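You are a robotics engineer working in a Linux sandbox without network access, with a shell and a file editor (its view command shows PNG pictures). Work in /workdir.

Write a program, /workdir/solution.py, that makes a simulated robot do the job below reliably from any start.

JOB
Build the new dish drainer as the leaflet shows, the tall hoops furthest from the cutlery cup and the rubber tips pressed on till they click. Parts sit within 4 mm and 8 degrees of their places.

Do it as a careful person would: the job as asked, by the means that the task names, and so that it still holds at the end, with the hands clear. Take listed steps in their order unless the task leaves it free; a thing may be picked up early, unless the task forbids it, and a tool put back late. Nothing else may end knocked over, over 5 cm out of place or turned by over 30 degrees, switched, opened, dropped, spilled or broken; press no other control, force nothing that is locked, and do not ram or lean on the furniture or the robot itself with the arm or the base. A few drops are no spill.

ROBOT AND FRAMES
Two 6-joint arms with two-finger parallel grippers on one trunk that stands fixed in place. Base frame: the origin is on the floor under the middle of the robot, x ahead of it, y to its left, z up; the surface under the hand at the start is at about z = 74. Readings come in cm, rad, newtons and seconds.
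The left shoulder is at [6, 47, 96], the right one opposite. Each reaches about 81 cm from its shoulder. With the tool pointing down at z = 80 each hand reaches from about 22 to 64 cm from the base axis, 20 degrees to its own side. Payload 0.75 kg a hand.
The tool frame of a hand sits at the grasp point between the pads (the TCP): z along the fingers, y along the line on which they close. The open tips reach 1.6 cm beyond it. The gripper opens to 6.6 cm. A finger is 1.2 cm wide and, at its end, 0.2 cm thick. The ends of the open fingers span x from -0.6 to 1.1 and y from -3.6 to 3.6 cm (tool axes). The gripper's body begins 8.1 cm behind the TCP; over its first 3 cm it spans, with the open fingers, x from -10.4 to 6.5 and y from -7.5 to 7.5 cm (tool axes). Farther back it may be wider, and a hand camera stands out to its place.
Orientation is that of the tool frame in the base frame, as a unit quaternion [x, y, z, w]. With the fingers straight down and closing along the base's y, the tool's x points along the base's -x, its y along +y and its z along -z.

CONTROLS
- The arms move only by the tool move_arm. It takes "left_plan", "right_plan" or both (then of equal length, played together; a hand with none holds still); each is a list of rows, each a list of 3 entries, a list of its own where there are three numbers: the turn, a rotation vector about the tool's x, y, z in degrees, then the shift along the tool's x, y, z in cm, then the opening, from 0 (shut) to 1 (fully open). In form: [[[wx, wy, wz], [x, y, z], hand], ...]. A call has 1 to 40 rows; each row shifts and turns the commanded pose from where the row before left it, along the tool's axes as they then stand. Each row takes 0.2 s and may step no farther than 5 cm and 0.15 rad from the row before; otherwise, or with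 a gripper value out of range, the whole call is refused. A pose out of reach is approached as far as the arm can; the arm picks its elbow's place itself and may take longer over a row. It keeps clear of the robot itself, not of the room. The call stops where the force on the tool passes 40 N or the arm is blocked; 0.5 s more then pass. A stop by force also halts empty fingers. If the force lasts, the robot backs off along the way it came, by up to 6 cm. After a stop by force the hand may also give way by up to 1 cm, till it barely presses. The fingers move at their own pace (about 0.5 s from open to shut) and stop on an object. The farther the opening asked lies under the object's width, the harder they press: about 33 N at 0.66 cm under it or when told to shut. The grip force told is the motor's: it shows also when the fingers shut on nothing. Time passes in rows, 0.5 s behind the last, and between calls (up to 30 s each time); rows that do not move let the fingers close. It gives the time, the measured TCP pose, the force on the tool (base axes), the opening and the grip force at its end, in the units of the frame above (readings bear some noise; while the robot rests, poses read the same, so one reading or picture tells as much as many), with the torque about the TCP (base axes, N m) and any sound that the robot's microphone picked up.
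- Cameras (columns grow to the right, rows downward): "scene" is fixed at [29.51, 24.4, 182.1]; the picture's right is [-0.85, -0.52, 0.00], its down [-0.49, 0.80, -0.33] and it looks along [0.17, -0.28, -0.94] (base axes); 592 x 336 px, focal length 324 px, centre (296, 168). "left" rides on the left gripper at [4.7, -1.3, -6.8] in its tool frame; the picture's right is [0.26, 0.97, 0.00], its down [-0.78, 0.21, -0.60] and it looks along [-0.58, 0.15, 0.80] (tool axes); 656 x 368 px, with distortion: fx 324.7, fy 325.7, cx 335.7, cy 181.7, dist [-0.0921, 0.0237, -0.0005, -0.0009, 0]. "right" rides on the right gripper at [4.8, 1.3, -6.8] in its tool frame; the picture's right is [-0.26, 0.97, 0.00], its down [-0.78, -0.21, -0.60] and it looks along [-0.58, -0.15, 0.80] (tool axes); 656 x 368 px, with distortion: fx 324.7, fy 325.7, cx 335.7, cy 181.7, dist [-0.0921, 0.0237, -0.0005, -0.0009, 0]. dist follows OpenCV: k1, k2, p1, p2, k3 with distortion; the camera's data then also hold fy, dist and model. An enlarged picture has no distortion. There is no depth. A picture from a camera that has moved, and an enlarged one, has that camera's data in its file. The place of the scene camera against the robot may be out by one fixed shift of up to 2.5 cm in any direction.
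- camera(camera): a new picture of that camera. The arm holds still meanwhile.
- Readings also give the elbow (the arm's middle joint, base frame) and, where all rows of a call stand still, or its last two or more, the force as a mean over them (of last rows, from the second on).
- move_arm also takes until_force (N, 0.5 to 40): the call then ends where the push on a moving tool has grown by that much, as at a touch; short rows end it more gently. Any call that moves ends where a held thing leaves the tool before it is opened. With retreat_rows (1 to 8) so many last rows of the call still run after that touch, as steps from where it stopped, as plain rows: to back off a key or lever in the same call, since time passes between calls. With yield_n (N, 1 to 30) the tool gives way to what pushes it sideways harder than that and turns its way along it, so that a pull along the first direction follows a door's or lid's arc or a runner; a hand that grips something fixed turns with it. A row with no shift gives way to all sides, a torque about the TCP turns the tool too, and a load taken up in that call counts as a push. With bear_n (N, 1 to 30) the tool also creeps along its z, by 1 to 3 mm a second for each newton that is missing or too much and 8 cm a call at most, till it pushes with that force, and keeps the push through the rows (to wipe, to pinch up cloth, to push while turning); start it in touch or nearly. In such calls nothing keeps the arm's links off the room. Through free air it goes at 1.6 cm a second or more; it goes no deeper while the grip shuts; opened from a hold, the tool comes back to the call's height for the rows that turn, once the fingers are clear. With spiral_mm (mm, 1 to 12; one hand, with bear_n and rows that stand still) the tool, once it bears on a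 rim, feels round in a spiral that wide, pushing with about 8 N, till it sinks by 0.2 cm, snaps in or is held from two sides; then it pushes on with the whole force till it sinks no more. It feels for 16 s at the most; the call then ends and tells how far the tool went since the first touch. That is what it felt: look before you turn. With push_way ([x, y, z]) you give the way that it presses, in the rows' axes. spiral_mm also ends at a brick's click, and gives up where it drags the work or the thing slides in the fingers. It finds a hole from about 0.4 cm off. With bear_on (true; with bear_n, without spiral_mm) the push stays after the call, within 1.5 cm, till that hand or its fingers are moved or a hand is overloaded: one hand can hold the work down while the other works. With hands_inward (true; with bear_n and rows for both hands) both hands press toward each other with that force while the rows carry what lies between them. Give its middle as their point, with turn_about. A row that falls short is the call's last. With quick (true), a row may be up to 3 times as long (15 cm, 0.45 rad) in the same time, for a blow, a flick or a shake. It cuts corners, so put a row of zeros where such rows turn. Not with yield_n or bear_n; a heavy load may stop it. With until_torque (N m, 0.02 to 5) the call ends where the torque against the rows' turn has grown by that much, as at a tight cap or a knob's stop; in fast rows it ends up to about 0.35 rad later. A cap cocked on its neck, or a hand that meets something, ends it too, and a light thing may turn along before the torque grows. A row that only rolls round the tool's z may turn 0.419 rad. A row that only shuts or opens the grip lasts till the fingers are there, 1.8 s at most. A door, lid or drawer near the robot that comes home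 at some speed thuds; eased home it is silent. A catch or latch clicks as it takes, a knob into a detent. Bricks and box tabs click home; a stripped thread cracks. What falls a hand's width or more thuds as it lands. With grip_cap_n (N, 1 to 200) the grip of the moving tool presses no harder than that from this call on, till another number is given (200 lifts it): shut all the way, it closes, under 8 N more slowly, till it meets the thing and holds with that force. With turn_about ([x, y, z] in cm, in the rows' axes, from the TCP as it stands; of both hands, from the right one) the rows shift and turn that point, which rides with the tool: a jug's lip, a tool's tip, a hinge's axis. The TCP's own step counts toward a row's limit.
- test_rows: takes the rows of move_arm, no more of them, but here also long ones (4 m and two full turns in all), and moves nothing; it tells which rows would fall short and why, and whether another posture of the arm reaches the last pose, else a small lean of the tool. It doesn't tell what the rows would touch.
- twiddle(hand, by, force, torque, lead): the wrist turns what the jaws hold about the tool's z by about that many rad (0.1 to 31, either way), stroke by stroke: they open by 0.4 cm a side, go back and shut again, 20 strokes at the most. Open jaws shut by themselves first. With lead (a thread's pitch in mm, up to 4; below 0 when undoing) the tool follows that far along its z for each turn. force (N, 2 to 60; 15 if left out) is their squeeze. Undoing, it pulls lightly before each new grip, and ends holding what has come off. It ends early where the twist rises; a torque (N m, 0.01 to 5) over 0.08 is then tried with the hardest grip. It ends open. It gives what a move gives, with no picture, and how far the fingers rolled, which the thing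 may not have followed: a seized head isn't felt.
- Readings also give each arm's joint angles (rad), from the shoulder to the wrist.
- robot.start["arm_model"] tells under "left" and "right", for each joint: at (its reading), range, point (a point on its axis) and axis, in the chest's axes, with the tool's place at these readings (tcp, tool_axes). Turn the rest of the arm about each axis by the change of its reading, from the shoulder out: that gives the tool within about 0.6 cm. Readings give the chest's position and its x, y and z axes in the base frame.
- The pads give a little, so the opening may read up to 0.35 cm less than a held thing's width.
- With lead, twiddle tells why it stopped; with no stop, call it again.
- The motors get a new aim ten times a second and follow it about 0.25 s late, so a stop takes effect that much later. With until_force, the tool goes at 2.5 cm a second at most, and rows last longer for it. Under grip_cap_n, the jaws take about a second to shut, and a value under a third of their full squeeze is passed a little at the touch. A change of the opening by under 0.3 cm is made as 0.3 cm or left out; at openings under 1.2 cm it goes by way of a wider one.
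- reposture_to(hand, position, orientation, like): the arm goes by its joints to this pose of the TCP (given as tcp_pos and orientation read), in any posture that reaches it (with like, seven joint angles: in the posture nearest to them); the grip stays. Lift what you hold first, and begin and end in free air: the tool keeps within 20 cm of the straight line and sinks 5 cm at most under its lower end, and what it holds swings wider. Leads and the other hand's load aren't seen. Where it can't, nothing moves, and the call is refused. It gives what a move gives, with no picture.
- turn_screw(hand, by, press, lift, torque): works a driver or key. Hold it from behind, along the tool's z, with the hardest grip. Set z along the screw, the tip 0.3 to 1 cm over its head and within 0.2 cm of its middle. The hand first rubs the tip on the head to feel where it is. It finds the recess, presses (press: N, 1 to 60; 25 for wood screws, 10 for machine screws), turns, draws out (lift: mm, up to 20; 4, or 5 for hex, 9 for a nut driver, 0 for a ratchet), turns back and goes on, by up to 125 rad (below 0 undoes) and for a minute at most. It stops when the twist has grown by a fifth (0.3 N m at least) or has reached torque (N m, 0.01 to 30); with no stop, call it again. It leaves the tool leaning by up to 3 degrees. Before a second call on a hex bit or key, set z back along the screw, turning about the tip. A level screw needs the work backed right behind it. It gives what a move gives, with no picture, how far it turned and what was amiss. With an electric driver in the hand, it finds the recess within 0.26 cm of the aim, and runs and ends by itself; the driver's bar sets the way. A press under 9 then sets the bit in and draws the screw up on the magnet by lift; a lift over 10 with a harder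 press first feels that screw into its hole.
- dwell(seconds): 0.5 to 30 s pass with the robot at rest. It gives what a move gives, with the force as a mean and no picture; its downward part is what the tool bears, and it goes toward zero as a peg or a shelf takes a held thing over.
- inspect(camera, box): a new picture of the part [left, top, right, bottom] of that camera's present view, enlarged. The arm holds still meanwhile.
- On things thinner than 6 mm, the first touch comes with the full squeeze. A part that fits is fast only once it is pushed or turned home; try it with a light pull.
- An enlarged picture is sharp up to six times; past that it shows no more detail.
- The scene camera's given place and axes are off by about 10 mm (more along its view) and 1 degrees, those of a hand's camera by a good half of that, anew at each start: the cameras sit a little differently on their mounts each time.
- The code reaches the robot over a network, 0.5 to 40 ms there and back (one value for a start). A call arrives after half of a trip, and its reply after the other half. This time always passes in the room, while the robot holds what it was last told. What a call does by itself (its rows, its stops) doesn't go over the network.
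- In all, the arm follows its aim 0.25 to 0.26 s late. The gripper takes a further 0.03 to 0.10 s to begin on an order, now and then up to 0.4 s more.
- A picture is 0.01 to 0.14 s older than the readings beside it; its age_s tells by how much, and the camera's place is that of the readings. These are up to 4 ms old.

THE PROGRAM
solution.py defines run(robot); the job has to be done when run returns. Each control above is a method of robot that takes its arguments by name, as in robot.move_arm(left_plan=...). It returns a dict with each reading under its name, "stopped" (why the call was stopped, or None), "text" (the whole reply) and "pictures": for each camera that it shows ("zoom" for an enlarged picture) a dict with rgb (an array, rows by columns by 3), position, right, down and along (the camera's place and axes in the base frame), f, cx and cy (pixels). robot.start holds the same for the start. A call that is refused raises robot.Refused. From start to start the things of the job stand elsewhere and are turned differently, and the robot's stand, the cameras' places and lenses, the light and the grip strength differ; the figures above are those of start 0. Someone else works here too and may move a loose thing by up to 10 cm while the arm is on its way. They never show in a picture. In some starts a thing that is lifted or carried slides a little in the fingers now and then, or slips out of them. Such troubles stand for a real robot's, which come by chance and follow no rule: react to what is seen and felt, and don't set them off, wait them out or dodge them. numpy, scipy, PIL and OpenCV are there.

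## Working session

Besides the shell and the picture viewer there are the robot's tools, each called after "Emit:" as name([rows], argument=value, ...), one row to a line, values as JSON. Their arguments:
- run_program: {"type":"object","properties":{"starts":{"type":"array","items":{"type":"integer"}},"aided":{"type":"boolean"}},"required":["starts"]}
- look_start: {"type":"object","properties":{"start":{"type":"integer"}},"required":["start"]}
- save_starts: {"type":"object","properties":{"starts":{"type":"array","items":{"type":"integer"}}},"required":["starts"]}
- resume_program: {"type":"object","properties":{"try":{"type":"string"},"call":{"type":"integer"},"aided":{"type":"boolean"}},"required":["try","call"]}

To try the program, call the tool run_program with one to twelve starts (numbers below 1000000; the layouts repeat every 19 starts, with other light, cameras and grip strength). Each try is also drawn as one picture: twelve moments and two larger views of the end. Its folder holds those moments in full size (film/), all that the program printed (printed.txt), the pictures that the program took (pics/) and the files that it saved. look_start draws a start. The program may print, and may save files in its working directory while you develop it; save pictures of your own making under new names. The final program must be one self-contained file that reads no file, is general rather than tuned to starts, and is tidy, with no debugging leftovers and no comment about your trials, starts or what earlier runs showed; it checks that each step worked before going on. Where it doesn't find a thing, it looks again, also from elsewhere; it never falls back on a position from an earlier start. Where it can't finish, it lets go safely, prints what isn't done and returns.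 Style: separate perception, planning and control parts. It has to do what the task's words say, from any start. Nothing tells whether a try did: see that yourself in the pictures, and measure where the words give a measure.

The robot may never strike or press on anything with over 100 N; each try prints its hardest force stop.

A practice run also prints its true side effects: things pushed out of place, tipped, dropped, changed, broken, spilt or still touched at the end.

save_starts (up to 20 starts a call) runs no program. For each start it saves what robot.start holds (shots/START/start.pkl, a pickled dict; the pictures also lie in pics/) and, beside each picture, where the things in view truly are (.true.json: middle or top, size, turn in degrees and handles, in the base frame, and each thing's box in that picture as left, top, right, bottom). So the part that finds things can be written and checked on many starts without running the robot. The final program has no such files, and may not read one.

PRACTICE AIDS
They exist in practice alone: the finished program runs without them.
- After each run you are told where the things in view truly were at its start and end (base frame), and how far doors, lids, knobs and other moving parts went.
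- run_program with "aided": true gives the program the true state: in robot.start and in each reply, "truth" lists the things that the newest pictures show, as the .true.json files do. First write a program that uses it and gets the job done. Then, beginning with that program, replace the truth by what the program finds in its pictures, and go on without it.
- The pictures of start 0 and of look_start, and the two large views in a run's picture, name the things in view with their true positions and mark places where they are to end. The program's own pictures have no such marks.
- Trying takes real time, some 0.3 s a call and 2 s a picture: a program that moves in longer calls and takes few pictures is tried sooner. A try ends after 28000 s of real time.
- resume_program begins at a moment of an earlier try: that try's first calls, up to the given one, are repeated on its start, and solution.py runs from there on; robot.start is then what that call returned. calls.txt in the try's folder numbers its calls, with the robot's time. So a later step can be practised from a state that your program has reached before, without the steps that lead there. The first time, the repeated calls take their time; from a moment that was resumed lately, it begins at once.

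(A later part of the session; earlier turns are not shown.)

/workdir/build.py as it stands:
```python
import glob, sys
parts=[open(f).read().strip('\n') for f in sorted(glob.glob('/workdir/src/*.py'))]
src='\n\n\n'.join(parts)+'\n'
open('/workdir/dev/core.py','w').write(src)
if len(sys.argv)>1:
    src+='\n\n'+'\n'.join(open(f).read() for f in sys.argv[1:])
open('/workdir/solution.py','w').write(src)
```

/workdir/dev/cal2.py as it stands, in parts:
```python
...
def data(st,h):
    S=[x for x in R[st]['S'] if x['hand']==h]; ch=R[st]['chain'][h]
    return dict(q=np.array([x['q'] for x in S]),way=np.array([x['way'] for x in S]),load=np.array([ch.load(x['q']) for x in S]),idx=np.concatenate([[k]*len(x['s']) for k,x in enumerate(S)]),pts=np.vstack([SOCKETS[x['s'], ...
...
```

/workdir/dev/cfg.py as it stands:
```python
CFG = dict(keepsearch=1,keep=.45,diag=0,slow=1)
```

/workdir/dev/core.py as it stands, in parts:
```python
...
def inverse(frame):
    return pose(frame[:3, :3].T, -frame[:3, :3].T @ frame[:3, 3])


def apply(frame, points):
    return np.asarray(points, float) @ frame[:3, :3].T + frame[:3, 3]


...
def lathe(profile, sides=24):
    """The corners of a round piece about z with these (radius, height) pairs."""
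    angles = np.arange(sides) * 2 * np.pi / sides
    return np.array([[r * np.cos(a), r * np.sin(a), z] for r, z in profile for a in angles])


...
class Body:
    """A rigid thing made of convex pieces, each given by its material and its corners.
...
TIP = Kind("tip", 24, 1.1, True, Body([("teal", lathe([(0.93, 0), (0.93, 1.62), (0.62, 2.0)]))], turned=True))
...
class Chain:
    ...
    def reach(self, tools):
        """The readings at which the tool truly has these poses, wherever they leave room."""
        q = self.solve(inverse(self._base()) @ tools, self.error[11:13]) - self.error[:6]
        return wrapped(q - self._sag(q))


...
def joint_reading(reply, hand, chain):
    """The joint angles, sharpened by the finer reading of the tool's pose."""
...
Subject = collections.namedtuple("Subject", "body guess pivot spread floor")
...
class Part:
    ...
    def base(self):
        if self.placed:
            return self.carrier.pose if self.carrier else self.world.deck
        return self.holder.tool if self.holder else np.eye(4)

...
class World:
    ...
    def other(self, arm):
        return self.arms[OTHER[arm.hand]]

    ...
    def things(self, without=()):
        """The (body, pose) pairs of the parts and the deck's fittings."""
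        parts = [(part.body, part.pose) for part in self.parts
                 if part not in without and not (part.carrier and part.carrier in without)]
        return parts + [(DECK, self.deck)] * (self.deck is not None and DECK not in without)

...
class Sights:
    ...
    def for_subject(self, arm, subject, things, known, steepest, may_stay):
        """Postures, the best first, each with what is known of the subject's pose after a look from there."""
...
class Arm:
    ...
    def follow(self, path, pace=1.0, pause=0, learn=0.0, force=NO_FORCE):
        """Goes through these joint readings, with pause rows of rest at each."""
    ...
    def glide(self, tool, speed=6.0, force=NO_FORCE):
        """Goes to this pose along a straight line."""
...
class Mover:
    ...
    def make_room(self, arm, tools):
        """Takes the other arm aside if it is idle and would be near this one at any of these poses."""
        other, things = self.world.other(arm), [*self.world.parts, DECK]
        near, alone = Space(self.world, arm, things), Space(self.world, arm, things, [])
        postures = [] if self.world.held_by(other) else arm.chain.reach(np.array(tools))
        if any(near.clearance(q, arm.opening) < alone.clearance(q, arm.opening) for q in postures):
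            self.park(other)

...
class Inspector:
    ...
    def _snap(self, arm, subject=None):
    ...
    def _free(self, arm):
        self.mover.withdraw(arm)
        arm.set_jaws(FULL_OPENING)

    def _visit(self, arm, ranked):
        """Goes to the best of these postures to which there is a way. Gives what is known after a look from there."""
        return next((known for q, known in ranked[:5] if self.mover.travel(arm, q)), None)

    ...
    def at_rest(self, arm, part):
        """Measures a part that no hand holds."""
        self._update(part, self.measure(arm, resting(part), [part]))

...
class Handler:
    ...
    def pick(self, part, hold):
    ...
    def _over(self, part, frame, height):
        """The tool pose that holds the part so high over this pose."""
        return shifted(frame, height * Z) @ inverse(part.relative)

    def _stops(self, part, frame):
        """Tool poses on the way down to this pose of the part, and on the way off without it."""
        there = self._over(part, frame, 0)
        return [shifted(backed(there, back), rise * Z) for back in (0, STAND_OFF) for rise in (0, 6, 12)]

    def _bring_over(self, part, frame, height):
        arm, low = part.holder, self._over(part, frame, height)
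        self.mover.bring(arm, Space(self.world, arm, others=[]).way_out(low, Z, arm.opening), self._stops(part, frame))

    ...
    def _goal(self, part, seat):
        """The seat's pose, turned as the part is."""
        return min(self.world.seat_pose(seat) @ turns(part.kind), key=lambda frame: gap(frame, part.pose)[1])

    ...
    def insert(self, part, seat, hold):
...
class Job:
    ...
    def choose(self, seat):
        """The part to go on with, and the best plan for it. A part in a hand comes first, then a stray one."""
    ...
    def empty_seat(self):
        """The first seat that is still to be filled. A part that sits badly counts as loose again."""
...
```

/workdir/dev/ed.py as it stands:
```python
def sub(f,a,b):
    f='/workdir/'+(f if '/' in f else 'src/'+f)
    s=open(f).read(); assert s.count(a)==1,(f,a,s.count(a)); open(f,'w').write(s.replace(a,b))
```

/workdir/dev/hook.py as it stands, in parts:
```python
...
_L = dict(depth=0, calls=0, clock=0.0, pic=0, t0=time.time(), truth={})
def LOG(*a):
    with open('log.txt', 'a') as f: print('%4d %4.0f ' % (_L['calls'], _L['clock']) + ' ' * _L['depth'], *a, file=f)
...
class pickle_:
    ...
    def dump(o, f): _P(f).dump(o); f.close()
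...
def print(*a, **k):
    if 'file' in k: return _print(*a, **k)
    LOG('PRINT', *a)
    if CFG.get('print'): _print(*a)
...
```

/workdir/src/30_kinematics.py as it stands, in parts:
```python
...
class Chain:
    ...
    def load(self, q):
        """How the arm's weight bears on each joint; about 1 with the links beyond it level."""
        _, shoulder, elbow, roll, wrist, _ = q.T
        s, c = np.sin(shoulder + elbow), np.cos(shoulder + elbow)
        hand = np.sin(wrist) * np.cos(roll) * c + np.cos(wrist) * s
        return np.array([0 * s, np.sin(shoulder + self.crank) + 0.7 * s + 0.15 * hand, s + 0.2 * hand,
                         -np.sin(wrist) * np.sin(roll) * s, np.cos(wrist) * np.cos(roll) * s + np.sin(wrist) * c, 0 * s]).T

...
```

```bash
cd /workdir; grep -n "seat 13" runs/038_start102/log.txt; awk '/==== seat 13/{f=1} f' runs/038_start102/log.txt | cut -c1-190 | head -75; cat sh.py
```

```text
298: 745 1361  ==== seat 13 tip real 706
388: 949 1723  ==== seat 13 tip real 940
 745 1361  ==== seat 13 tip real 706
 745 1361  = choose seat tip -> tip[38.72 -18.04 74.37 h-66 l0.2] plan 1.5 l(0.2,0.0,1.3 p50 l0 c0.8) insert l(0.2,0.0,1.3 p50 l0 c0.0) 
 745 1361  > pick tip[38.72 -18.04 74.37 h-66 l0.2] l(0.2,0.0,1.3 p50 l0 c0.8)
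 747 1366   = park right ->  
 750 1370   = glance tip[38.90 -17.98 74.46 h129 l0.2] -> True fit q1.14 n55 v1 d0.072 step [-0.1  0.  -0.1] [-0.11  0.18  0.  ] 057_glance
 756 1375   = settle 0.10 -> 0.10 
 760 1380   = settle 0.12 -> 0.17 
 761 1380   gripped left 1.48
 762 1382  = choose seat tip -> tip[38.98 -17.98 77.01 h129 l0.3] plan 0.8 l(0.3,-0.0,1.3 p49 l0 c0.0) insert l(0.3,-0.0,1.3 p49 l0 c0.0) 
 762 1382  > insert tip[38.98 -17.98 77.01 h129 l0.3] seat tip l(0.3,-0.0,1.3 p49 l0 c0.0)
 768 1401    = measure right ->  fit q1.78 n132 v2 d0.040 step [ 0.  -0.3 -0. ] [ 0.19 -0.04 -0.  ] 058_measure
 768 1401   = at_rest post[60.72 8.87 75.30 h-30 l0.4] ->  
 779 1429    = measure right ->  fit q0.59 n46 v5 d0.186 step [-0.1 -1.7  0. ] [-0.55  0.03 -0.26] 059_measure
 780 1433    = park right ->  
 780 1433    HELD OUT 39
 790 1450    = measure right ->  fit q0.88 n90 v5 d0.071 step [-1.3  1.3  0.5] [-0.07  0.21 -0.01] 060_measure
 792 1457    = park right ->  
 793 1460   = in_hand tip[60.34 9.33 92.24 h-165 l2.1] ->  
 803 1470    = _line_up tip[60.66 8.88 87.70 h-165 l0.2] -> 0.02 
 805 1472    bear 6 off [ 0.4  -0.06  1.2 ] F [9.7, -9.5, 15.1] turn 1.7
 806 1473    bear 10 off [0.33 0.01 1.15] F [-1.4, 0.9, 19.5] turn 1.7
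 807 1474    bear 14 off [0.29 0.07 1.14] F [5.1, -4.3, 23.7] turn 1.4
 808 1475    bear 18 off [0.23 0.11 1.04] F [-2.0, 2.5, 26.1] turn 1.1
 809 1476    bear 22 off [0.22 0.12 0.99] F [-0.3, -0.2, 30.7] turn 1.1
 810 1481    slow miss [ 0.02 -0.01  0.28] turn 0.3
 810 1481   = _press tip[60.67 8.85 87.48 h-166 l0.6] -> False 
 811 1483  X insert the tip did not go in 
 811 1483  PRINT Looking again, as the tip did not go in.
 811 1483  > recover tip[60.60 8.89 89.55 h-166 l0.5] False
 813 1485  SEATED post [ 0.22 -0.08 -0.05] lean 0.4 
 813 1485  = choose seat tip -> tip[60.56 8.90 90.68 h-166 l0.5] plan 1.0 l(0.3,0.2,1.3 p50 l1 c0.0) insert l(0.3,0.2,1.3 p50 l1 c0.3) 
 813 1485  > insert tip[60.56 8.90 90.68 h-166 l0.5] seat tip l(0.3,0.2,1.3 p50 l1 c0.3)
 818 1499    = measure right ->  fit q1.79 n150 v2 d0.047 step [0.1 0.1 0. ] [-0.17 -0.04  0.03] 061_measure
 818 1499   = at_rest post[60.56 8.92 75.34 h-30 l0.3] ->  
 828 1518    = measure right ->  fit q0.66 n93 v5 d0.089 step [-0.8 -0.   0.5] [-0.31  0.11  0.28] 062_measure
 828 1518   = in_hand tip[60.86 9.09 92.44 h180 l1.1] ->  
 829 1522   = park right ->  
 834 1527    = _line_up tip[60.54 8.91 87.85 h180 l0.5] -> 0.04 
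 836 1530    bear 6 off [ 0.24 -0.09  1.18] F [-4.8, 4.4, 15.1] turn 1.5
 837 1531    bear 10 off [ 0.35 -0.12  1.15] F [4.3, -4.1, 18.2] turn 1.5
 838 1532    bear 14 off [-0.98  0.97 -3.88] F [1.9, -1.1, 3.2] turn 4.1
 839 1537    slow miss [-0.04 -0.03  0.01] turn 0.3
 839 1537   = _press tip[60.45 8.87 87.24 h179 l0.5] -> False 
 840 1538  X insert the tip did not go in 
 840 1538  PRINT Looking again, as the tip did not go in.
 840 1538  > recover tip[60.46 8.87 89.36 h180 l0.4] False
 842 1540  SEATED post [ 0.06 -0.04 -0.02] lean 0.3 
 842 1540  = choose seat tip -> tip[60.50 8.85 90.60 h180 l0.5] plan 1.3 l(0.8,0.3,1.2 p51 l2 c0.0) insert l(0.8,0.3,1.2 p51 l2 c0.6) 
 842 1540  > insert tip[60.50 8.85 90.60 h180 l0.5] seat tip l(0.8,0.3,1.2 p51 l2 c0.6)
 849 1560    = measure right ->  fit q1.43 n225 v3 d0.060 step [-3.3  5.2 -0. ] [-0.11 -0.16 -0.07] 063_measure
 849 1560   = at_rest post[60.38 8.84 75.27 h-31 l5.9] ->  
 859 1574    = measure right ->  fit q0.69 n133 v5 d0.071 step [-0.7 -0.2  0.5] [-0.   -0.    0.01] 064_measure
 859 1574   = in_hand tip[61.46 8.74 92.62 h107 l5.5] ->  
 874 1592    = _line_up tip[61.53 8.81 87.85 h105 l5.8] -> 0.07 
 876 1595    slow miss [ 0.05 -0.01  0.57] turn 0.2
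 876 1595   = _press tip[61.56 8.73 87.68 h105 l6.0] -> False 
 877 1596  X insert the tip did not go in 
 877 1596  PRINT Looking again, as the tip did not go in.
 877 1596  > recover tip[61.62 8.75 89.88 h104 l5.5] False
 879 1599  SEATED post [ 0.53 -0.09 -0.12] lean 5.9 
 879 1599  PRINT The post does not sit right.
 879 1599  ==== seat 14 tip real 877
 879 1599  = choose seat tip -> tip[61.71 8.77 92.20 h104 l4.6] noplan 
 879 1599  > put_away tip[61.71 8.77 92.20 h104 l4.6]
 884 1611  PRINT Looking again, as no way was found to bring the tip to its place.
 884 1611  > recover tip[36.80 13.76 74.93 h105 l4.6] False
 890 1620    = measure left ->  fit q0.97 n83 v3 d0.064 step [-0.2 -0.9 -0. ] [ 0.08 -0.04  0.26] 065_measure
 890 1620   = at_rest tip[36.33 15.78 74.28 h105 l7.5] ->  
 890 1620  ==== seat 10 post real 888
 890 1620  = choose seat post -> post[60.38 8.84 75.27 h-31 l5.9] plan 0.6 l(-0.1,0.0,10.1 p45 l0 c0.0) insert l(-0.1,0.0,10.1 p45 l0 c0.2) 
 890 1620  > pick post[60.38 8.84 75.27 h-31 l5.9] l(-0.1,0.0,10.1 p45 l0 c0.0)
 892 1628   = park right ->  
 895 1633   = glance post[60.22 8.74 75.22 h149 l5.6] -> True fit q1.04 n49 v1 d0.203 step [-0.3  0.1  0.8] [ 0.09 -0.31  0.01] 066_glance
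 897 1635   = settle 0.10 -> 0.07 
 898 1637   = settle 0.12 -> 0.06 
import sys,cv2,numpy as np,glob
# sh.py run idx... : stacks dbg pictures, 3 tiles a row
r=glob.glob('/workdir/runs/%s*'%sys.argv[1])[0]; T=[]
for a in sys.argv[2:]:
    f=glob.glob(r+'/dbg/%03d_*'%int(a))[0]; im=cv2.imread(f)
    for x in range(0,im.shape[1],492): t=im[:,x:x+492].copy(); cv2.putText(t,a,(3,14),0,.5,(0,255,255),1); T.append(t)
n=min(3,len(T))
while len(T)%n: T.append(T[0]*0)
cv2.imwrite('/workdir/view/t.png',np.vstack([np.hstack(T[j:j+n]) for j in range(0,len(T),n)]))
```

```bash
cd /workdir; python3 sh.py 038_start102 58 60 62
```

```text
(no output)
```

View /workdir/view/t.png

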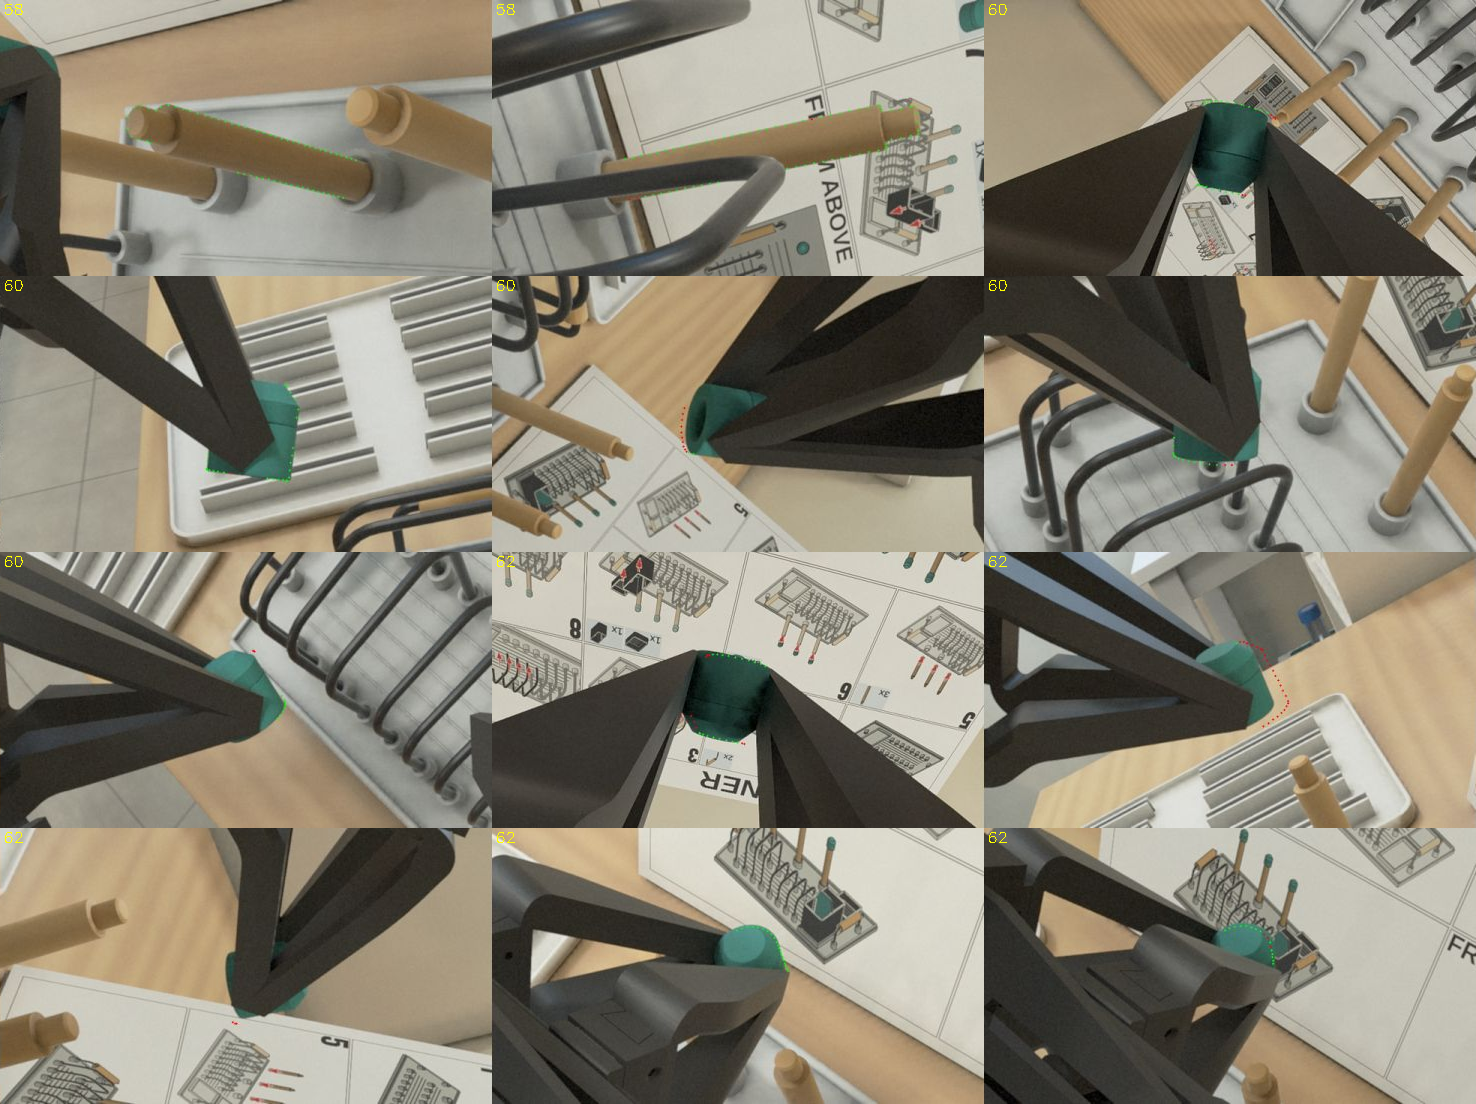

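```bash
cd /workdir; cat src/30_kinematics.py; sed -n 1,200p src/42_calib.py | awk '/class Calibration/{f=1} f'; python3 - <<'E'
import json,glob
f=sorted(glob.glob('/workdir/shots/5/pics/*scene*.true.json')+glob.glob('/workdir/shots/5/*scene*.true.json'))[0]
d=json.load(open(f)); 
for t in (d if isinstance(d,list) else d.get('things',d)):
    if 'tip' in str(t.get('name')) or 'post' in str(t.get('name')): print(t)
E
```

```text
# ======================================================================================
# Kinematics
# ======================================================================================
class Chain:
    """One arm's six joints: as the motors read them, and as they truly stand."""

    # How far the true arm may differ from the told one: joint offsets, shift and tilt of the base,
    # lengths of the upper arm and the forearm, and sag of four joints.
    SPREAD = np.r_[np.radians([2.0, 0.5, 0.5, 5.0, 1.5, 5.0]), [0.35] * 3, [0.008] * 2, [0.1] * 2, [0.005] * 4]

    def __init__(self, hand, start):
        model = start["arm_model"][hand]
        used = [0, 1, 3, 4, 5, 6]
        points = np.array(model["point"])
        upper = points[3] - points[1]
        self.side = SIDE[hand]
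        self.shoulder = np.round(np.array(start["chest position"]) + points[1], 1)
        self.upper = np.linalg.norm(upper)
        self.crank = np.arctan2(np.hypot(*upper[:2]), upper[2]) - model["at"][1]
        self.fore = round(np.linalg.norm(points[5] - points[3]), 1)
        self.hand = round(np.linalg.norm(model["tcp"] - points[5]), 1)
        self.limits = np.array(model["range"])[used]
        self.limits[[2, 4], 0] = self.crank + 0.2, 0.2
        self.error = np.zeros(len(self.SPREAD))

    def frames(self, q, longer=(0.0, 0.0)):
        """Upper arm, forearm, wrist and tool frames at these angles; each has its z along the link."""
        s = self.side
        base = rot_z(s * q[0])
        upper = base @ rot_y(q[1] + self.crank)
        fore = base @ rot_y(q[1] + q[2])
        rolled = fore @ rot_z(s * q[3])
        wrist = rolled @ rot_y(q[4])
        elbow_at = self.shoulder + upper[:, 2] * (self.upper + longer[0])
        wrist_at = elbow_at + fore[:, 2] * (self.fore + longer[1])
        return (pose(upper, self.shoulder), pose(rolled, elbow_at), pose(wrist, wrist_at),
                pose(wrist @ rot_z(s * q[5]), wrist_at + wrist[:, 2] * self.hand))

    def forward(self, q):
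        return self.frames(q)[3]

    def solve(self, tools, longer=(0.0, 0.0)):
        """The elbow-up angles that give these tool poses; a pose that is too far gets a stretched arm."""
        upper, fore = self.upper + longer[0], self.fore + longer[1]
        wrist = tools[..., :3, 3] - self.hand * tools[..., :3, 2] - self.shoulder
        reach, height = np.hypot(wrist[..., 0], wrist[..., 1]), wrist[..., 2]
        bend = np.arccos(np.clip((reach ** 2 + height ** 2 - upper ** 2 - fore ** 2) / (2 * upper * fore), -1, 1))
        rise = np.arctan2(reach, height) - np.arctan2(fore * np.sin(bend), upper + fore * np.cos(bend))
        azimuth = np.arctan2(wrist[..., 1], wrist[..., 0])
        forearm = Rotation.from_euler("ZY", np.c_[np.ravel(azimuth), np.ravel(rise + bend)]).as_matrix()
        m = forearm.reshape(azimuth.shape + (3, 3)).swapaxes(-1, -2) @ tools[..., :3, :3]
        return np.stack([self.side * azimuth, rise - self.crank, bend + self.crank,
                         self.side * np.arctan2(m[..., 1, 2], m[..., 0, 2]), np.arccos(np.clip(m[..., 2, 2], -1, 1)),
                         self.side * np.arctan2(m[..., 2, 1], -m[..., 2, 0])], axis=-1)

    def jacobian(self, q):
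        """Shift (rows 0 to 2) and turn (rows 3 to 5) of the tool for each joint, in base axes."""
        upper, fore, wrist, tool = self.frames(q)
        joints = [(self.side * Z, upper), (upper[:3, 1], upper), (upper[:3, 1], fore),
                  (self.side * fore[:3, 2], wrist), (wrist[:3, 1], wrist), (self.side * wrist[:3, 2], wrist)]
        return np.array([np.r_[cross(axis, tool[:3, 3] - at[:3, 3]), axis] for axis, at in joints]).T

    def room(self, q):
        """How far these readings stay from the joints' stops and from stretched postures."""
        return np.minimum(q - self.limits[:, 0], self.limits[:, 1] - q).min(axis=-1)

    def load(self, q):
        """How the arm's weight bears on each joint; about 1 with the links beyond it level."""
        _, shoulder, elbow, roll, wrist, _ = q.T
        s, c = np.sin(shoulder + elbow), np.cos(shoulder + elbow)
        hand = np.sin(wrist) * np.cos(roll) * c + np.cos(wrist) * s
        return np.array([0 * s, np.sin(shoulder + self.crank) + 0.7 * s + 0.15 * hand, s + 0.2 * hand,
                         -np.sin(wrist) * np.sin(roll) * s, np.cos(wrist) * np.cos(roll) * s + np.sin(wrist) * c, 0 * s]).T

    def _base(self):
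        """How the arm's true base stands against the told one."""
        tilt = rot_x(self.error[9]) @ rot_y(self.error[10])
        return pose(tilt, self.shoulder + self.error[6:9] - tilt @ self.shoulder)

    def _sag(self, q):
        return np.array([0, *self.error[13:], 0]) * self.load(q)

    def tool(self, q):
        """The true tool pose at these readings."""
        return self._base() @ self.frames(q + self.error[:6] + self._sag(q), self.error[11:13])[3]

    def reach(self, tools):
        """The readings at which the tool truly has these poses, wherever they leave room."""
        q = self.solve(inverse(self._base()) @ tools, self.error[11:13]) - self.error[:6]
        return wrapped(q - self._sag(q))
class Calibration:
    """The arms' errors, the cameras' mounts and the deck's pose, fitted to sightings of the deck's sockets."""

    MOUNT_SPREAD = np.r_[np.radians([0.6] * 3), [0.5] * 3]

    def __init__(self, cameras):
        self.cameras = cameras
        self.sightings, self.misfits = [], 0
        self.stay, self.table = None, TABLE_Z

    @property
    def deck(self):
        return stay_pose(self.stay, self.table)

    def deck_as_seen(self, sightings):
        """Where the deck stood at the time of these sightings."""
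        frames = [self.cameras[seen.hand].chain.tool(seen.q) @ self.cameras[seen.hand].mount @ seen.back for seen in sightings]
        return stay_pose(np.median([[*frame[:2, 3], heading(frame)] for frame in frames], axis=0), self.table)

    def count(self, hand):
        return sum(seen.hand == hand for seen in self.sightings)

    def add(self, view, middle):
        """Finds the sockets in a picture and fits anew. Tells whether they were found."""
        places, pixels = find_rings(view, self.table + SOCKETS[0, 2], middle)
        pairs = match_sockets(places)
        if pairs is None:
            return False
        sockets, rings = pairs
        stay = pattern_stay(sockets, places[rings])
        guess = inverse(stay_pose(stay, self.table)) @ view.pose
        camera = camera_from_points(view, guess, SOCKETS[sockets, :3], pixels[rings])
        sockets, centres = socket_centres(view, camera, range(len(SOCKETS)))
        if len(sockets) < 6 or np.ptp(SOCKETS[sockets, 1]) < 5 or gap(guess, camera)[1] > 0.3:
            return False
        self.stay = self.stay if self.sightings else stay
        return self._take(Sighting(view, camera, SOCKETS[sockets, :3], centres))

    def _take(self, sighting):
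        """Keeps a sighting if it fits the others; those that do not are counted as long as they follow each other."""
        before = self._pack()
        self.sightings.append(sighting)
        self.misfits = 0 if self._fit() < 6 else self.misfits + 1
        if self.misfits:
            self.sightings.pop()
            self._unpack(before)
        return not self.misfits

    def _pack(self):
        arms = [np.r_[camera.chain.error / Chain.SPREAD, camera.error / self.MOUNT_SPREAD]
                for camera in self.cameras.values()]
        return np.concatenate([*arms, [(self.table - TABLE_Z) / 0.3], self.stay])

    def _unpack(self, values):
        for camera, own in zip(self.cameras.values(), np.split(values[:-4], 2)):
            camera.chain.error, camera.error = own[:-6] * Chain.SPREAD, own[-6:] * self.MOUNT_SPREAD
        self.table, self.stay = TABLE_Z + values[-4] * 0.3, values[-3:]

    def _residuals(self, values):
        self._unpack(values)
        mounts, deck = {hand: camera.mount for hand, camera in self.cameras.items()}, inverse(self.deck)
        return np.concatenate([seen.miss(deck @ self.cameras[seen.hand].chain.tool(seen.q) @ mounts[seen.hand])
                               for seen in self.sightings] + [values[:-3]])

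    def _fit(self):
        """Fits all unknowns and gives the miss of the worst fitting picture or unknown, in units of its spread."""
        values = self._pack()
        for _ in range(5):
            at = self._residuals(values)
            slope = np.array([(self._residuals(values + step) - at) / 1e-5 for step in np.eye(len(values)) * 1e-5]).T
            step = np.linalg.lstsq(slope, -at, rcond=1e-9)[0]
{'name': 'beech glass post', 'centre': [52.2, -28.9, 80.4], 'size': [1.4, 1.4, 12.1], 'yaw': -93.0, 'tilt': 0, 'foot_top_z': [74.4, 86.5], 'box': [428, 94, 445, 116]}
{'name': 'beech glass post', 'centre': [51.9, -34.4, 80.4], 'size': [1.4, 1.4, 12.1], 'yaw': -93.0, 'tilt': 0, 'foot_top_z': [74.4, 86.5], 'box': [450, 90, 470, 113]}
{'name': 'beech glass post', 'centre': [51.7, -39.9, 80.4], 'size': [1.4, 1.4, 12.1], 'yaw': -93.0, 'tilt': 0, 'foot_top_z': [74.4, 86.5], 'box': [473, 87, 494, 109]}
```

```bash
cd /workdir; cat src/50_world.py; ls runs/038_start102/state runs/038_start99/state runs/038_start100/state; ls runs/038_start102 | head -40; tail -3 runs/038_start102/calls.txt
```

```text
# ======================================================================================
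# Planning: what is where, and free ways through it
# ======================================================================================
ROOMY = 2.4
OVER_THE_TABLE = Body([("deck", block((20, -80, 0), (90, 80, TABLE_Z + 13.5)))])


def travel_cost(start, end):
    return np.sum(abs(end - start) * [1, 1, 1, 0.5, 0.5, 0.3], axis=-1)


class Part:
    """One part of the kit: lying loose, held by an arm, or placed on the deck or on a carrier, which is another part."""

    def __init__(self, world, kind, frame):
        self.world, self.kind, self.body = world, kind, kind.body
        self.holder, self.grasp, self.placed, self.carrier = None, None, False, None
        self.relative, self.mishaps = frame, 0

    @property
    def base(self):
        if self.placed:
            return self.carrier.pose if self.carrier else self.world.deck
        return self.holder.tool if self.holder else np.eye(4)

    @property
    def pose(self):
        return self.base @ self.relative

    @pose.setter
    def pose(self, frame):
        self.relative = inverse(self.base) @ frame

    def pass_to(self, holder, grasp=None, seat=None):
        frame = self.pose
        self.holder, self.grasp, self.placed = holder, grasp, seat is not None
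        self.carrier = seat.base.part if seat and seat.base else None
        self.pose = frame


class World:
    """The arms, the deck and the parts. Until it is surveyed, anything may stand anywhere on the table."""

    def __init__(self, arms):
        self.arms, self.parts = arms, []
        self.table, self.deck, self.leaflet = TABLE_Z, None, None
        self.surveyed = False

    def other(self, arm):
        return self.arms[OTHER[arm.hand]]

    def held_by(self, arm):
        return next((part for part in self.parts if part.holder is arm), None)

    def seat_pose(self, seat):
        return (seat.base.part.pose if seat.base else self.deck) @ seat.relative

    def things(self, without=()):
        """The (body, pose) pairs of the parts and the deck's fittings."""
        parts = [(part.body, part.pose) for part in self.parts
                 if part not in without and not (part.carrier and part.carrier in without)]
        return parts + [(DECK, self.deck)] * (self.deck is not None and DECK not in without)

    def robot_in_view(self, arm, q):
        """What of the robot may show in this arm's camera when it stands at readings q."""
        return [(finger_body(arm.opening), arm.chain.tool(q)), (PLATFORM, np.eye(4)), *self.other(arm).shape()]


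class Space:
    """What one arm, and the part that it may carry, has to keep clear of."""

    # Room to be left in addition by the three links, the palm, the fingers and a carried part.
    EXTRA = (1.2, 1.2, 0.8, 0.6, 0.0, 0.0)

    def __init__(self, world, arm, without=(), others=None, loaded=True):
        self.arm, self.floor, held = arm, world.table + TRAY_FLOOR, world.held_by(arm)
        self.carried = (held.body, held.relative) if held and loaded else None
        things = world.things([*without, held]) + (world.other(arm).shape() if others is None else others)
        self.clouds = [apply(frame, body.cloud) for body, frame in things]
        self.lows = np.array([cloud.min(axis=0) for cloud in self.clouds]).reshape(-1, 3)
        self.highs = np.array([cloud.max(axis=0) for cloud in self.clouds]).reshape(-1, 3)
        solids = [(body, np.eye(4)) for body in [PLATFORM, TRUNK] + [OVER_THE_TABLE] * (not world.surveyed)]
        anchor = world.deck if world.leaflet is None else world.leaflet
        solids += [(DECK_PLATE, world.deck), (LEAFLET, anchor)] * (anchor is not None)
        self.solids = [(body, inverse(frame)) for body, frame in solids]
        self.walls = (-57, 57) if anchor is None else np.clip(anchor[1, 3] + np.array([-60, 60]), [-62, 57], [-57, 62])

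    def clearance(self, q, opening, enough=ROOMY):
        things = self.arm.shape(q, opening)
        if self.carried:
            things.append((self.carried[0], things[-1][1] @ self.carried[1]))
        placed = [apply(frame, body.corners) for body, frame in things]
        folded = 3 * (things[1][0].distances(apply(inverse(things[1][1]), placed[3])).min() - 0.4)
        ends, across = np.vstack(placed[2:]), np.vstack(placed[1:])[:, 1]
        spare = np.repeat(np.subtract(0.7, 2 * np.array(self.EXTRA[2:len(placed)])), list(map(len, placed[2:])))
        least = min(enough, folded, (ends[:, 2] - self.floor + spare).min(), across.min() - self.walls[0], self.walls[1] - across.max(),
                    *((body.distances(apply(back, ends)) + spare).min() for body, back in self.solids))
        for (body, frame), corners, extra in zip(things, placed, self.EXTRA):
            near = np.all((self.lows < corners.max(axis=0) + least + extra)
                          & (self.highs > corners.min(axis=0) - least - extra), axis=1)
            if least > 0 and near.any():
                points = np.vstack([self.clouds[k] for k in np.nonzero(near)[0]])
                least = body.clearance(frame, points, least + extra) - extra
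        return least

    def roomy(self, q, opening):
        return self.clearance(q, opening) > ROOMY - 0.01

    def way_out(self, tool, direction, opening, least=0.0, most=17.0):
        """The nearest pose in this direction that is roomy, or else the roomiest that can be reached along it."""
        chain, best = self.arm.chain, (-np.inf, tool)
        last = chain.reach(tool)
        tightest = min(self.clearance(last, opening), 0.6) - 0.4
        for distance in np.arange(least, most + 0.1):
            there = shifted(tool, direction * distance)
            q = chain.reach(there)
            if chain.room(q) < min(chain.room(last), -0.03) or abs(q - last).max() > 0.8:
                break
            last, clearance = q, self.clearance(q, opening)
            if clearance > best[0] - 0.02:
                best = (clearance, there)
            if not tightest < clearance < ROOMY - 0.01:
                break
        return best[1]

    def passable(self, start, end, opening, need):
        count = int(np.sum(abs(end - start) * [60, 60, 50, 25, 30, 13]) / max(1.7 * need, 1.2)) + 1
        shares = sorted(np.arange(1, count + 1) / count, key=lambda share: abs(share - 0.5))
        return all(self.clearance(start + (end - start) * share, opening, need + 0.01) >= need for share in shares)

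    def _shortened(self, path, opening, need):
        """The waypoints after the first, without those that can be skipped."""
        k = next(k for k in range(len(path) - 1, 0, -1) if k == 1 or self.passable(path[0], path[k], opening, need))
        return [path[k]] + (self._shortened(path[k:], opening, need) if k + 1 < len(path) else [])

    def route(self, start, end, opening):
        """Joint waypoints from start to end that keep clear, or None. Ways are grown from both ends till they meet."""
        need = 0.85 * min(self.clearance(start, opening), self.clearance(end, opening)) - 0.05
        if self.passable(start, end, opening, need):
            return [end]
        random, trees = np.random.default_rng(0), ([[start]], [[end]])
        for attempt in range(500):
            own, other = trees[attempt % 2], trees[1 - attempt % 2]
            branch = own[random.integers(len(own))]
            scatter = random.normal(size=6) * [0.2, 0.15, 0.25, 0.15, 0.25, 0.2] * min(attempt / 20, 1)
            q = branch[-1] + scatter + random.uniform(0, 0.3) * (other[0][0] - branch[-1]) - random.uniform(0, 0.25) * np.eye(6)[1]
            if self.arm.chain.room(q) > 0 and self.clearance(q, opening) >= need and self.passable(branch[-1], q, opening, need):
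                own.append([*branch, q])
                nearest = min(other, key=lambda twig: travel_cost(q, twig[-1]))
                if self.passable(q, nearest[-1], opening, need):
                    path = own[-1] + nearest[::-1]
                    return self._shortened(path[::-1] if attempt % 2 else path, opening, need)
        return None
runs/038_start100/state:
00_104.pkl
01_135.pkl
02_198.pkl
03_230.pkl
04_295.pkl
05_329.pkl
06_368.pkl
07_406.pkl
08_455.pkl
09_487.pkl
10_529.pkl
11_572.pkl
12_625.pkl
13_668.pkl
14_709.pkl

runs/038_start102/state:
00_111.pkl
01_157.pkl
02_225.pkl
03_266.pkl
04_304.pkl
05_357.pkl
06_421.pkl
07_476.pkl
08_515.pkl
09_558.pkl
10_594.pkl
10_890.pkl
11_655.pkl
12_705.pkl
13_745.pkl
13_949.pkl
14_879.pkl

runs/038_start99/state:
00_106.pkl
01_151.pkl
02_216.pkl
03_257.pkl
04_299.pkl
05_343.pkl
06_384.pkl
07_429.pkl
08_468.pkl
09_508.pkl
10_541.pkl
11_590.pkl
12_641.pkl
13_717.pkl
14_759.pkl
15_841.pkl
calls.txt
dbg
film
film.png
fit_073.pkl
fit_078.pkl
fit_081.pkl
fit_084.pkl
fit_087.pkl
fit_096.pkl
fit_099.pkl
fit_102.pkl
log.txt
moves.pkl
pics
printed.txt
solution.py
state
1427 2615.3 s inspect
1428 2620.5 s move_arm
1429 2621.4 s move_arm
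```

```bash
cd /workdir; cat mk.sh; cat dev/vw.py | head -60; cat > dev/s_hover.py <<'E'
_N = int(os.getcwd().split('start')[-1])
CFG['state'] = CFG['states'][_N]
def _tr(name, near):
    best = None
    for t in _L['last'].get('truth') or []:
        if name in t['name']:
            d = np.linalg.norm(np.array(t['centre']) - near)
            if best is None or d < best[0]: best = (d, t)
    return best[1] if best and best[0] < 2 else None
def _script(job):
    w, H, I = job.world, job.handler, job.inspector
    seat = job.empty_seat(); data = []
    part, plan = job.choose(seat); H.pick(part, plan.first)
    part, plan = job.choose(seat)
    arm, obs = part.holder, w.other(part.holder); post = seat.base.part
    H._bring_over(part, plan.second.frame, 3.1)
    I.at_rest(obs, post)
    goal = job.handler._goal(part, seat)
    H.mover.make_room(arm, H._stops(part, goal))
    arm.glide(H._over(part, goal, 2.0), 5)
    for k in range(2): arm.follow([arm.chain.reach(H._over(part, goal, 2.0))], 0.15, learn=0.6)
    both = Body([("teal", apply(inverse(goal) @ part.pose, TIP.body.corners)), ("beech", lathe([(0.68, -1.5), (0.68, 0)])), ("beech", lathe([(0.43, 0), (0.43, 1.05)]))])
    sub = Subject(both, goal, goal, (1e-3, 1e-3, 1e-3, .2, .2, .2), 0)
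    def note(v):
        o = _L['last']
        tt, tp = _tr('tip', apply(part.pose, part.body.middle)), _tr('post', apply(post.pose, post.body.middle))
        LOG('view', v.hand, v.q.round(2), 'holder', o[arm.hand + '_tcp_pos'], 'tip', tt and (np.array(tt['centre']) - apply(part.pose, part.body.middle)).round(2), tt and tt['tilt'], 'post', tp and (np.array(tp['centre']) - apply(post.pose, post.body.middle)).round(2), tp and tp['tilt'])
        data.append((v, tt, tp, joint_reading(o, arm.hand, arm.chain)))
    note(I._snap(arm, sub))
    I._free(obs); things = w.things([part, post]); known = np.diag(1 / np.square(sub.spread))
    for k in range(9):
        known = I._visit(obs, I.sights.for_subject(obs, sub, things, np.diag(1 / np.square(sub.spread)) if k % 3 == 0 else known, 1.4, False))
        if known is None: break
        note(I._snap(obs, sub))
    pickle.dump(dict(data=data, tip=part.pose, post=post.pose, things=things, q=arm.q, tool=arm.tool, job=job), open('hover.pkl', 'wb'))
CFG['script'] = _script
E
./mk.sh "dict(keep=.45,states={102:'/workdir/runs/038_start102/state/13_745.pkl',99:'/workdir/runs/038_start99/state/15_841.pkl',100:'/workdir/runs/038_start100/state/14_709.pkl'})" dev/s_hover.py
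```

```text
#!/bin/bash
# usage: ./mk.sh "dict(stop=3)" [extra files]
cd /workdir; echo "CFG = ${1:-{\}}" > dev/cfg.py; shift; python3 build.py dev/cfg.py dev/hook.py "$@"; python3 -m py_compile solution.py
import sys,pickle; sys.path.insert(0,'/workdir/dev')
from core import *
np.set_printoptions(precision=2,suppress=True,linewidth=200)
def load(run):
    d=pickle.load(open(f'/workdir/runs/{run}/data.pkl','rb'))
    for it in d['items']: it['view'].gray=it['view'].rgb.astype(np.float32).mean(2)
    return d
def sheet(ims,n=2,sc=1,out='/workdir/view/t.png',labels=None,gamma=1):
    o=[]
    for k,im in enumerate(ims):
        im=np.ascontiguousarray(im[:,:,::-1]) if im.ndim==3 else cv2.cvtColor(im.astype(np.uint8),cv2.COLOR_GRAY2BGR)
        if gamma!=1: im=(255*(im/255.)**gamma).astype(np.uint8)
        if sc!=1: im=cv2.resize(im,None,fx=sc,fy=sc,interpolation=cv2.INTER_AREA if sc<1 else cv2.INTER_CUBIC)
        cv2.putText(im,str(labels[k] if labels else k),(3,14),0,.5,(0,255,255),1); o.append(im)
    h=max(i.shape[0] for i in o); w=max(i.shape[1] for i in o)
    o=[cv2.copyMakeBorder(i,0,h-i.shape[0],0,w-i.shape[1],0) for i in o]
    while len(o)%n: o.append(np.zeros_like(o[0]))
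    cv2.imwrite(out,np.vstack([np.hstack(o[j:j+n]) for j in range(0,len(o),n)]))
def ortho(v,F,a,b,step=.02,grid=1):
    """resample the x-y plane of frame F; x right, y up; ticks each grid cm"""
    xs,ys=np.meshgrid(np.arange(a[0],a[1],step),np.arange(b[1],b[0],-step))
    im=sample(v.rgb,v.project(apply(F,np.stack([xs,ys,0*xs],-1)))).copy()
    for x in np.arange(np.ceil(a[0]/grid)*grid,a[1],grid):
        c=int(round((x-a[0])/step)); cv2.putText(im,'%g'%x,(c-6,im.shape[0]-4),0,.35,(255,0,0),1)
        for y in np.arange(np.ceil(b[0]/grid)*grid,b[1],grid):
            r=int(round((b[1]-y)/step)); cv2.drawMarker(im,(c,r),(255,0,0),0,3)
    for y in np.arange(np.ceil(b[0]/grid)*grid,b[1],grid): cv2.putText(im,'%g'%y,(1,int((b[1]-y)/step)+3),0,.35,(255,0,0),1)
    return im
def hit(v,px,z=None,plane=None):
    d=v.pose[:3,:3]@np.r_[(np.array(px)-v.centre)/v.focal,1]; o=v.pose[:3,3]
    n,c=(Z,z) if plane is None else plane
    return o+d*(c-o@n)/(d@n)
def draw(f,gamma=1):
    ims=[]; k=0
    for o in f.outlines:
        im=o.view.rgb.copy()
        for p in o.pixels:
            ok=f.matched[k] if hasattr(f,'matched') and k<len(f.matched) else 0
            cv2.circle(im,tuple(int(round(a)) for a in p),1,(0,255,0) if ok else (255,0,0),-1); k+=1
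        ims.append(im)
    return ims
import core
class _U(pickle.Unpickler):
    def persistent_load(s,k): return None if k=='robot' else eval(k,vars(core))
def unp(f): return _U(open(f if f[0]=='/' else '/workdir/runs/'+f,'rb')).load()
def why(space,q,opening):
    """which term limits the clearance"""
    things=space.arm.shape(q,opening)
    if space.carried: things.append((space.carried[0],things[-1][1]@space.carried[1]))
    placed=[apply(f,b.corners) for b,f in things]; out={}
    out['self']=things[1][0].distances(apply(inverse(things[1][1]),placed[3])).min()
    ac=np.vstack(placed[1:])[:,1]; out['wall']=min(ac.min()-space.walls[0],space.walls[1]-ac.max())
    for k,(p,e) in enumerate(zip(placed,space.EXTRA)):
        if k>=2:
            out['floor%d'%k]=p[:,2].min()-space.floor+.7-2*e
            for j,(b,back) in enumerate(space.solids): out['solid%d_%d'%(j,k)]=b.distances(apply(back,p)).min()+.7-2*e
        for j,c in enumerate(space.clouds): out['link%d_thing%d/%d'%(k,j,len(space.clouds))]=things[k][0].clearance(things[k][1],c,9)-e
    return {k:round(float(v),2) for k,v in sorted(out.items(),key=lambda kv:kv[1])[:3]}
```

Emit:
resume_program(try="038_start102", call=745, aided=true)

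```text
start 102: the program ran to its end; ended at 1414 s after 28 calls; force stops 0; side effects: drainer tip is still touched; picture: runs/039_start102/film.png
truly, at the start (base frame, cm): drainer deck middle [52.5, 5.1, 75.5], turned -91.0 degrees; tall plate hoop middle [55.8, 50.2, 79.3], turned -88.0 degrees; tall plate hoop middle [40.8, 41.0, 79.3], turned -88.0 degrees; tall plate hoop middle [56.2, 41.6, 79.3], turned -88.0 degrees; tall plate hoop middle [40.5, 49.6, 79.3], turned -88.0 degrees; low saucer hoop middle [56.0, 45.9, 77.6], turned -88.0 degrees; low saucer hoop middle [41.0, 36.7, 77.6], turned -88.0 degrees; low saucer hoop middle [56.4, 37.3, 77.6], turned -88.0 degrees; low saucer hoop middle [40.6, 45.3, 77.6], turned -88.0 degrees; beech drainer handle middle [56.5, 33.0, 77.4], turned -88.0 degrees; beech drainer handle middle [41.1, 32.4, 77.4], turned -88.0 degrees; beech glass post middle [62.7, -19.0, 80.4], turned -92.0 degrees; beech glass post middle [62.5, -24.5, 80.4], turned -92.0 degrees; beech glass post middle [62.4, -29.9, 80.4], turned -92.0 degrees; black cutlery cup middle [50.3, -20.6, 78.4], turned -92.0 degrees; teal cutlery divider middle [55.5, -32.8, 79.3], turned -92.0 degrees
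truly, at the end (base frame, cm): drainer deck middle [52.5, 5.1, 75.5], turned -91.0 degrees; tall plate hoop middle [48.7, 12.7, 80.3], turned -91.0 degrees; tall plate hoop middle [48.8, 15.4, 80.3], turned 89.0 degrees; tall plate hoop middle [48.6, 9.7, 80.3], turned -91.0 degrees; tall plate hoop middle [48.8, 17.5, 80.3], turned 89.0 degrees; low saucer hoop middle [48.5, -0.5, 78.6], turned -91.0 degrees; low saucer hoop middle [48.6, 7.3, 78.6], turned -91.0 degrees; beech drainer handle middle [52.3, -10.7, 78.4], turned 89.0 degrees; beech drainer handle middle [52.8, 21.1, 78.4], turned 89.0 degrees; beech glass post middle [61.0, 15.9, 81.4], turned 40.0 degrees; beech glass post middle [60.8, 8.5, 81.4], turned -22.0 degrees; black cutlery cup middle [50.3, -20.6, 78.4], turned -92.0 degrees; teal cutlery divider middle [55.5, -32.8, 79.3], turned -92.0 degrees; black sponge dish middle [46.5, -32.5, 75.7], turned -92.0 degrees; teal rubber tip middle [60.8, 8.5, 89.2], turned -25.0 degrees; teal rubber tip middle [38.7, -23.8, 75.4], turned -92.0 degrees
 and (np.array(tt['centre']) - apply(part.pose, part.body.middle)).round(2), tt and tt['tilt'], 'post', tp and (np.array(tp['centre']) - apply(post.pose, post.body.middle)).round(2), tp and tp['tilt'])
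                                                ~^^^^^^^^^^^^^^^^^^^^^^^
KeyError: 'left_tcp_pos'
```

```bash
cd /workdir; python3 - <<'E'
import sys; sys.path.insert(0,'dev')
from ed import sub
sub('dev/s_hover.py',"""        o = _L['last']
        tt, tp = _tr('tip', apply(part.pose, part.body.middle)), _tr('post', apply(post.pose, post.body.middle))
""","""        tt, tp = _tr('tip', apply(part.pose, part.body.middle)), _tr('post', apply(post.pose, post.body.middle))
        o = arm.robot.dwell(seconds=0.5)
""")
E
./mk.sh "dict(keep=.45,states={102:'/workdir/runs/038_start102/state/13_745.pkl',99:'/workdir/runs/038_start99/state/15_841.pkl',100:'/workdir/runs/038_start100/state/14_709.pkl'})" dev/s_hover.py
```

```text
(no output)
```

Emit:
resume_program(try="038_start102", call=745, aided=true)

```text
start 102: the program ran to its end; ended at 1482 s after 56 calls; force stops 0; side effects: drainer tip is still touched; picture: runs/040_start102/film.png
truly, at the start (base frame, cm): drainer deck middle [52.5, 5.1, 75.5], turned -91.0 degrees; tall plate hoop middle [55.8, 50.2, 79.3], turned -88.0 degrees; tall plate hoop middle [40.8, 41.0, 79.3], turned -88.0 degrees; tall plate hoop middle [56.2, 41.6, 79.3], turned -88.0 degrees; tall plate hoop middle [40.5, 49.6, 79.3], turned -88.0 degrees; low saucer hoop middle [56.0, 45.9, 77.6], turned -88.0 degrees; low saucer hoop middle [41.0, 36.7, 77.6], turned -88.0 degrees; low saucer hoop middle [56.4, 37.3, 77.6], turned -88.0 degrees; low saucer hoop middle [40.6, 45.3, 77.6], turned -88.0 degrees; beech drainer handle middle [56.5, 33.0, 77.4], turned -88.0 degrees; beech drainer handle middle [41.1, 32.4, 77.4], turned -88.0 degrees; beech glass post middle [62.7, -19.0, 80.4], turned -92.0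 degrees; beech glass post middle [62.5, -24.5, 80.4], turned -92.0 degrees; beech glass post middle [62.4, -29.9, 80.4], turned -92.0 degrees; black cutlery cup middle [50.3, -20.6, 78.4], turned -92.0 degrees; teal cutlery divider middle [55.5, -32.8, 79.3], turned -92.0 degrees
truly, at the end (base frame, cm): drainer deck middle [52.5, 5.1, 75.5], turned -91.0 degrees; tall plate hoop middle [48.7, 12.8, 80.3], turned -91.0 degrees; tall plate hoop middle [48.8, 15.4, 80.3], turned 89.0 degrees; tall plate hoop middle [48.6, 9.7, 80.3], turned -91.0 degrees; tall plate hoop middle [48.8, 17.5, 80.3], turned 89.0 degrees; low saucer hoop middle [48.5, 2.1, 78.6], turned 89.0 degrees; low saucer hoop middle [48.5, 4.7, 78.6], turned 89.0 degrees; low saucer hoop middle [48.5, -0.5, 78.6], turned -91.0 degrees; low saucer hoop middle [48.6, 7.3, 78.6], turned -91.0 degrees; beech drainer handle middle [52.3, -10.7, 78.4], turned 89.0 degrees; beech drainer handle middle [52.8, 21.1, 78.4], turned 89.0 degrees; beech glass post middle [61.0, 15.9, 81.4], turned 40.0 degrees; beech glass post middle [60.7, 1.0, 81.4], turned -2.0 degrees; beech glass post middle [60.8, 8.5, 81.4], turned -22.0 degrees; black cutlery cup middle [50.3, -20.6, 78.4], turned -92.0 degrees; teal cutlery divider middle [55.5, -32.8, 79.3], turned -92.0 degrees
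```

```bash
cd /workdir; cut -c1-220 runs/040_start102/log.txt
```

```text
 745    0  ==== seat 13 tip real 0
 745    0  = choose seat tip -> tip[38.72 -18.04 74.37 h-66 l0.2] plan 1.5 l(0.2,0.0,1.3 p50 l0 c0.8) insert l(0.2,0.0,1.3 p50 l0 c0.0) 
 745    0  > pick tip[38.72 -18.04 74.37 h-66 l0.2] l(0.2,0.0,1.3 p50 l0 c0.8)
 747 1366   = park right ->  
 750 1370   = glance tip[38.88 -18.01 74.47 h129 l0.2] -> True fit q1.14 n55 v1 d0.072 step [-0.   0.  -0.1] [-0.13  0.14 -0.  ] 001_glance
 755 1375   = settle 0.10 -> 0.05 
 757 1378   = settle 0.12 -> 0.04 
 758 1378   gripped left 1.51
 759 1381  = choose seat tip -> tip[38.92 -18.05 77.24 h129 l0.4] plan 0.8 l(0.1,-0.0,1.4 p50 l0 c0.0) insert l(0.1,-0.0,1.4 p50 l0 c0.1) 
 765 1396   = measure right ->  fit q1.65 n140 v2 d0.052 step [-0.  -0.1 -0. ] [ 0.02 -0.14 -0.01] 002_measure
 765 1396  = at_rest post[60.52 8.86 75.30 h-30 l0.2] ->  
 766 1404  = park right ->  
 771 1408  view left [ 0.78  0.8   1.1  -0.88  0.72  1.28] holder [59.71, 8.24, 89.89] tip None None post [ 0.3  -0.36  0.08] 0
 774 1415  view right [ 0.71  0.77  0.53  0.06  1.21 -2.16] holder [59.75, 8.34, 89.96] tip None None post [ 0.3  -0.36  0.08] 0
 777 1421  view right [ 1.11  0.73  1.71 -2.17  1.09 -0.77] holder [59.77, 8.41, 90.02] tip None None post [ 0.3  -0.36  0.08] 0
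 780 1428  view right [ 0.35  1.05  0.56  1.08  1.16 -2.52] holder [59.78, 8.46, 90.13] tip None None post [ 0.3  -0.36  0.08] 0
 784 1433  view right [ 0.63  0.68  0.86  0.34  1.04 -0.83] holder [59.81, 8.49, 90.2] tip None None post [ 0.3  -0.36  0.08] 0
 787 1442  view right [ 1.1   0.78  1.55 -2.1   0.91 -2.11] holder [59.84, 8.5, 90.29] tip None None post [ 0.3  -0.36  0.08] 0
 791 1457  view right [0.45 0.81 1.16 1.46 0.71 2.74] holder [59.89, 8.55, 90.46] tip None None post [ 0.3  -0.36  0.08] 0
 794 1462  view right [0.45 0.64 1.33 1.5  0.78 0.41] holder [59.9, 8.55, 90.5] tip None None post [ 0.3  -0.36  0.08] 0
 798 1474  view right [ 1.17  0.65  1.72 -2.04  0.9  -2.33] holder [59.9, 8.58, 90.58] tip None None post [ 0.3  -0.36  0.08] 0
 801 1482  view right [ 0.45  0.93  0.86  1.14  0.89 -2.32] holder [59.91, 8.58, 90.62] tip None None post [ 0.3  -0.36  0.08] 0
 801 1482  END real 109 cpu 6 mb 147
```

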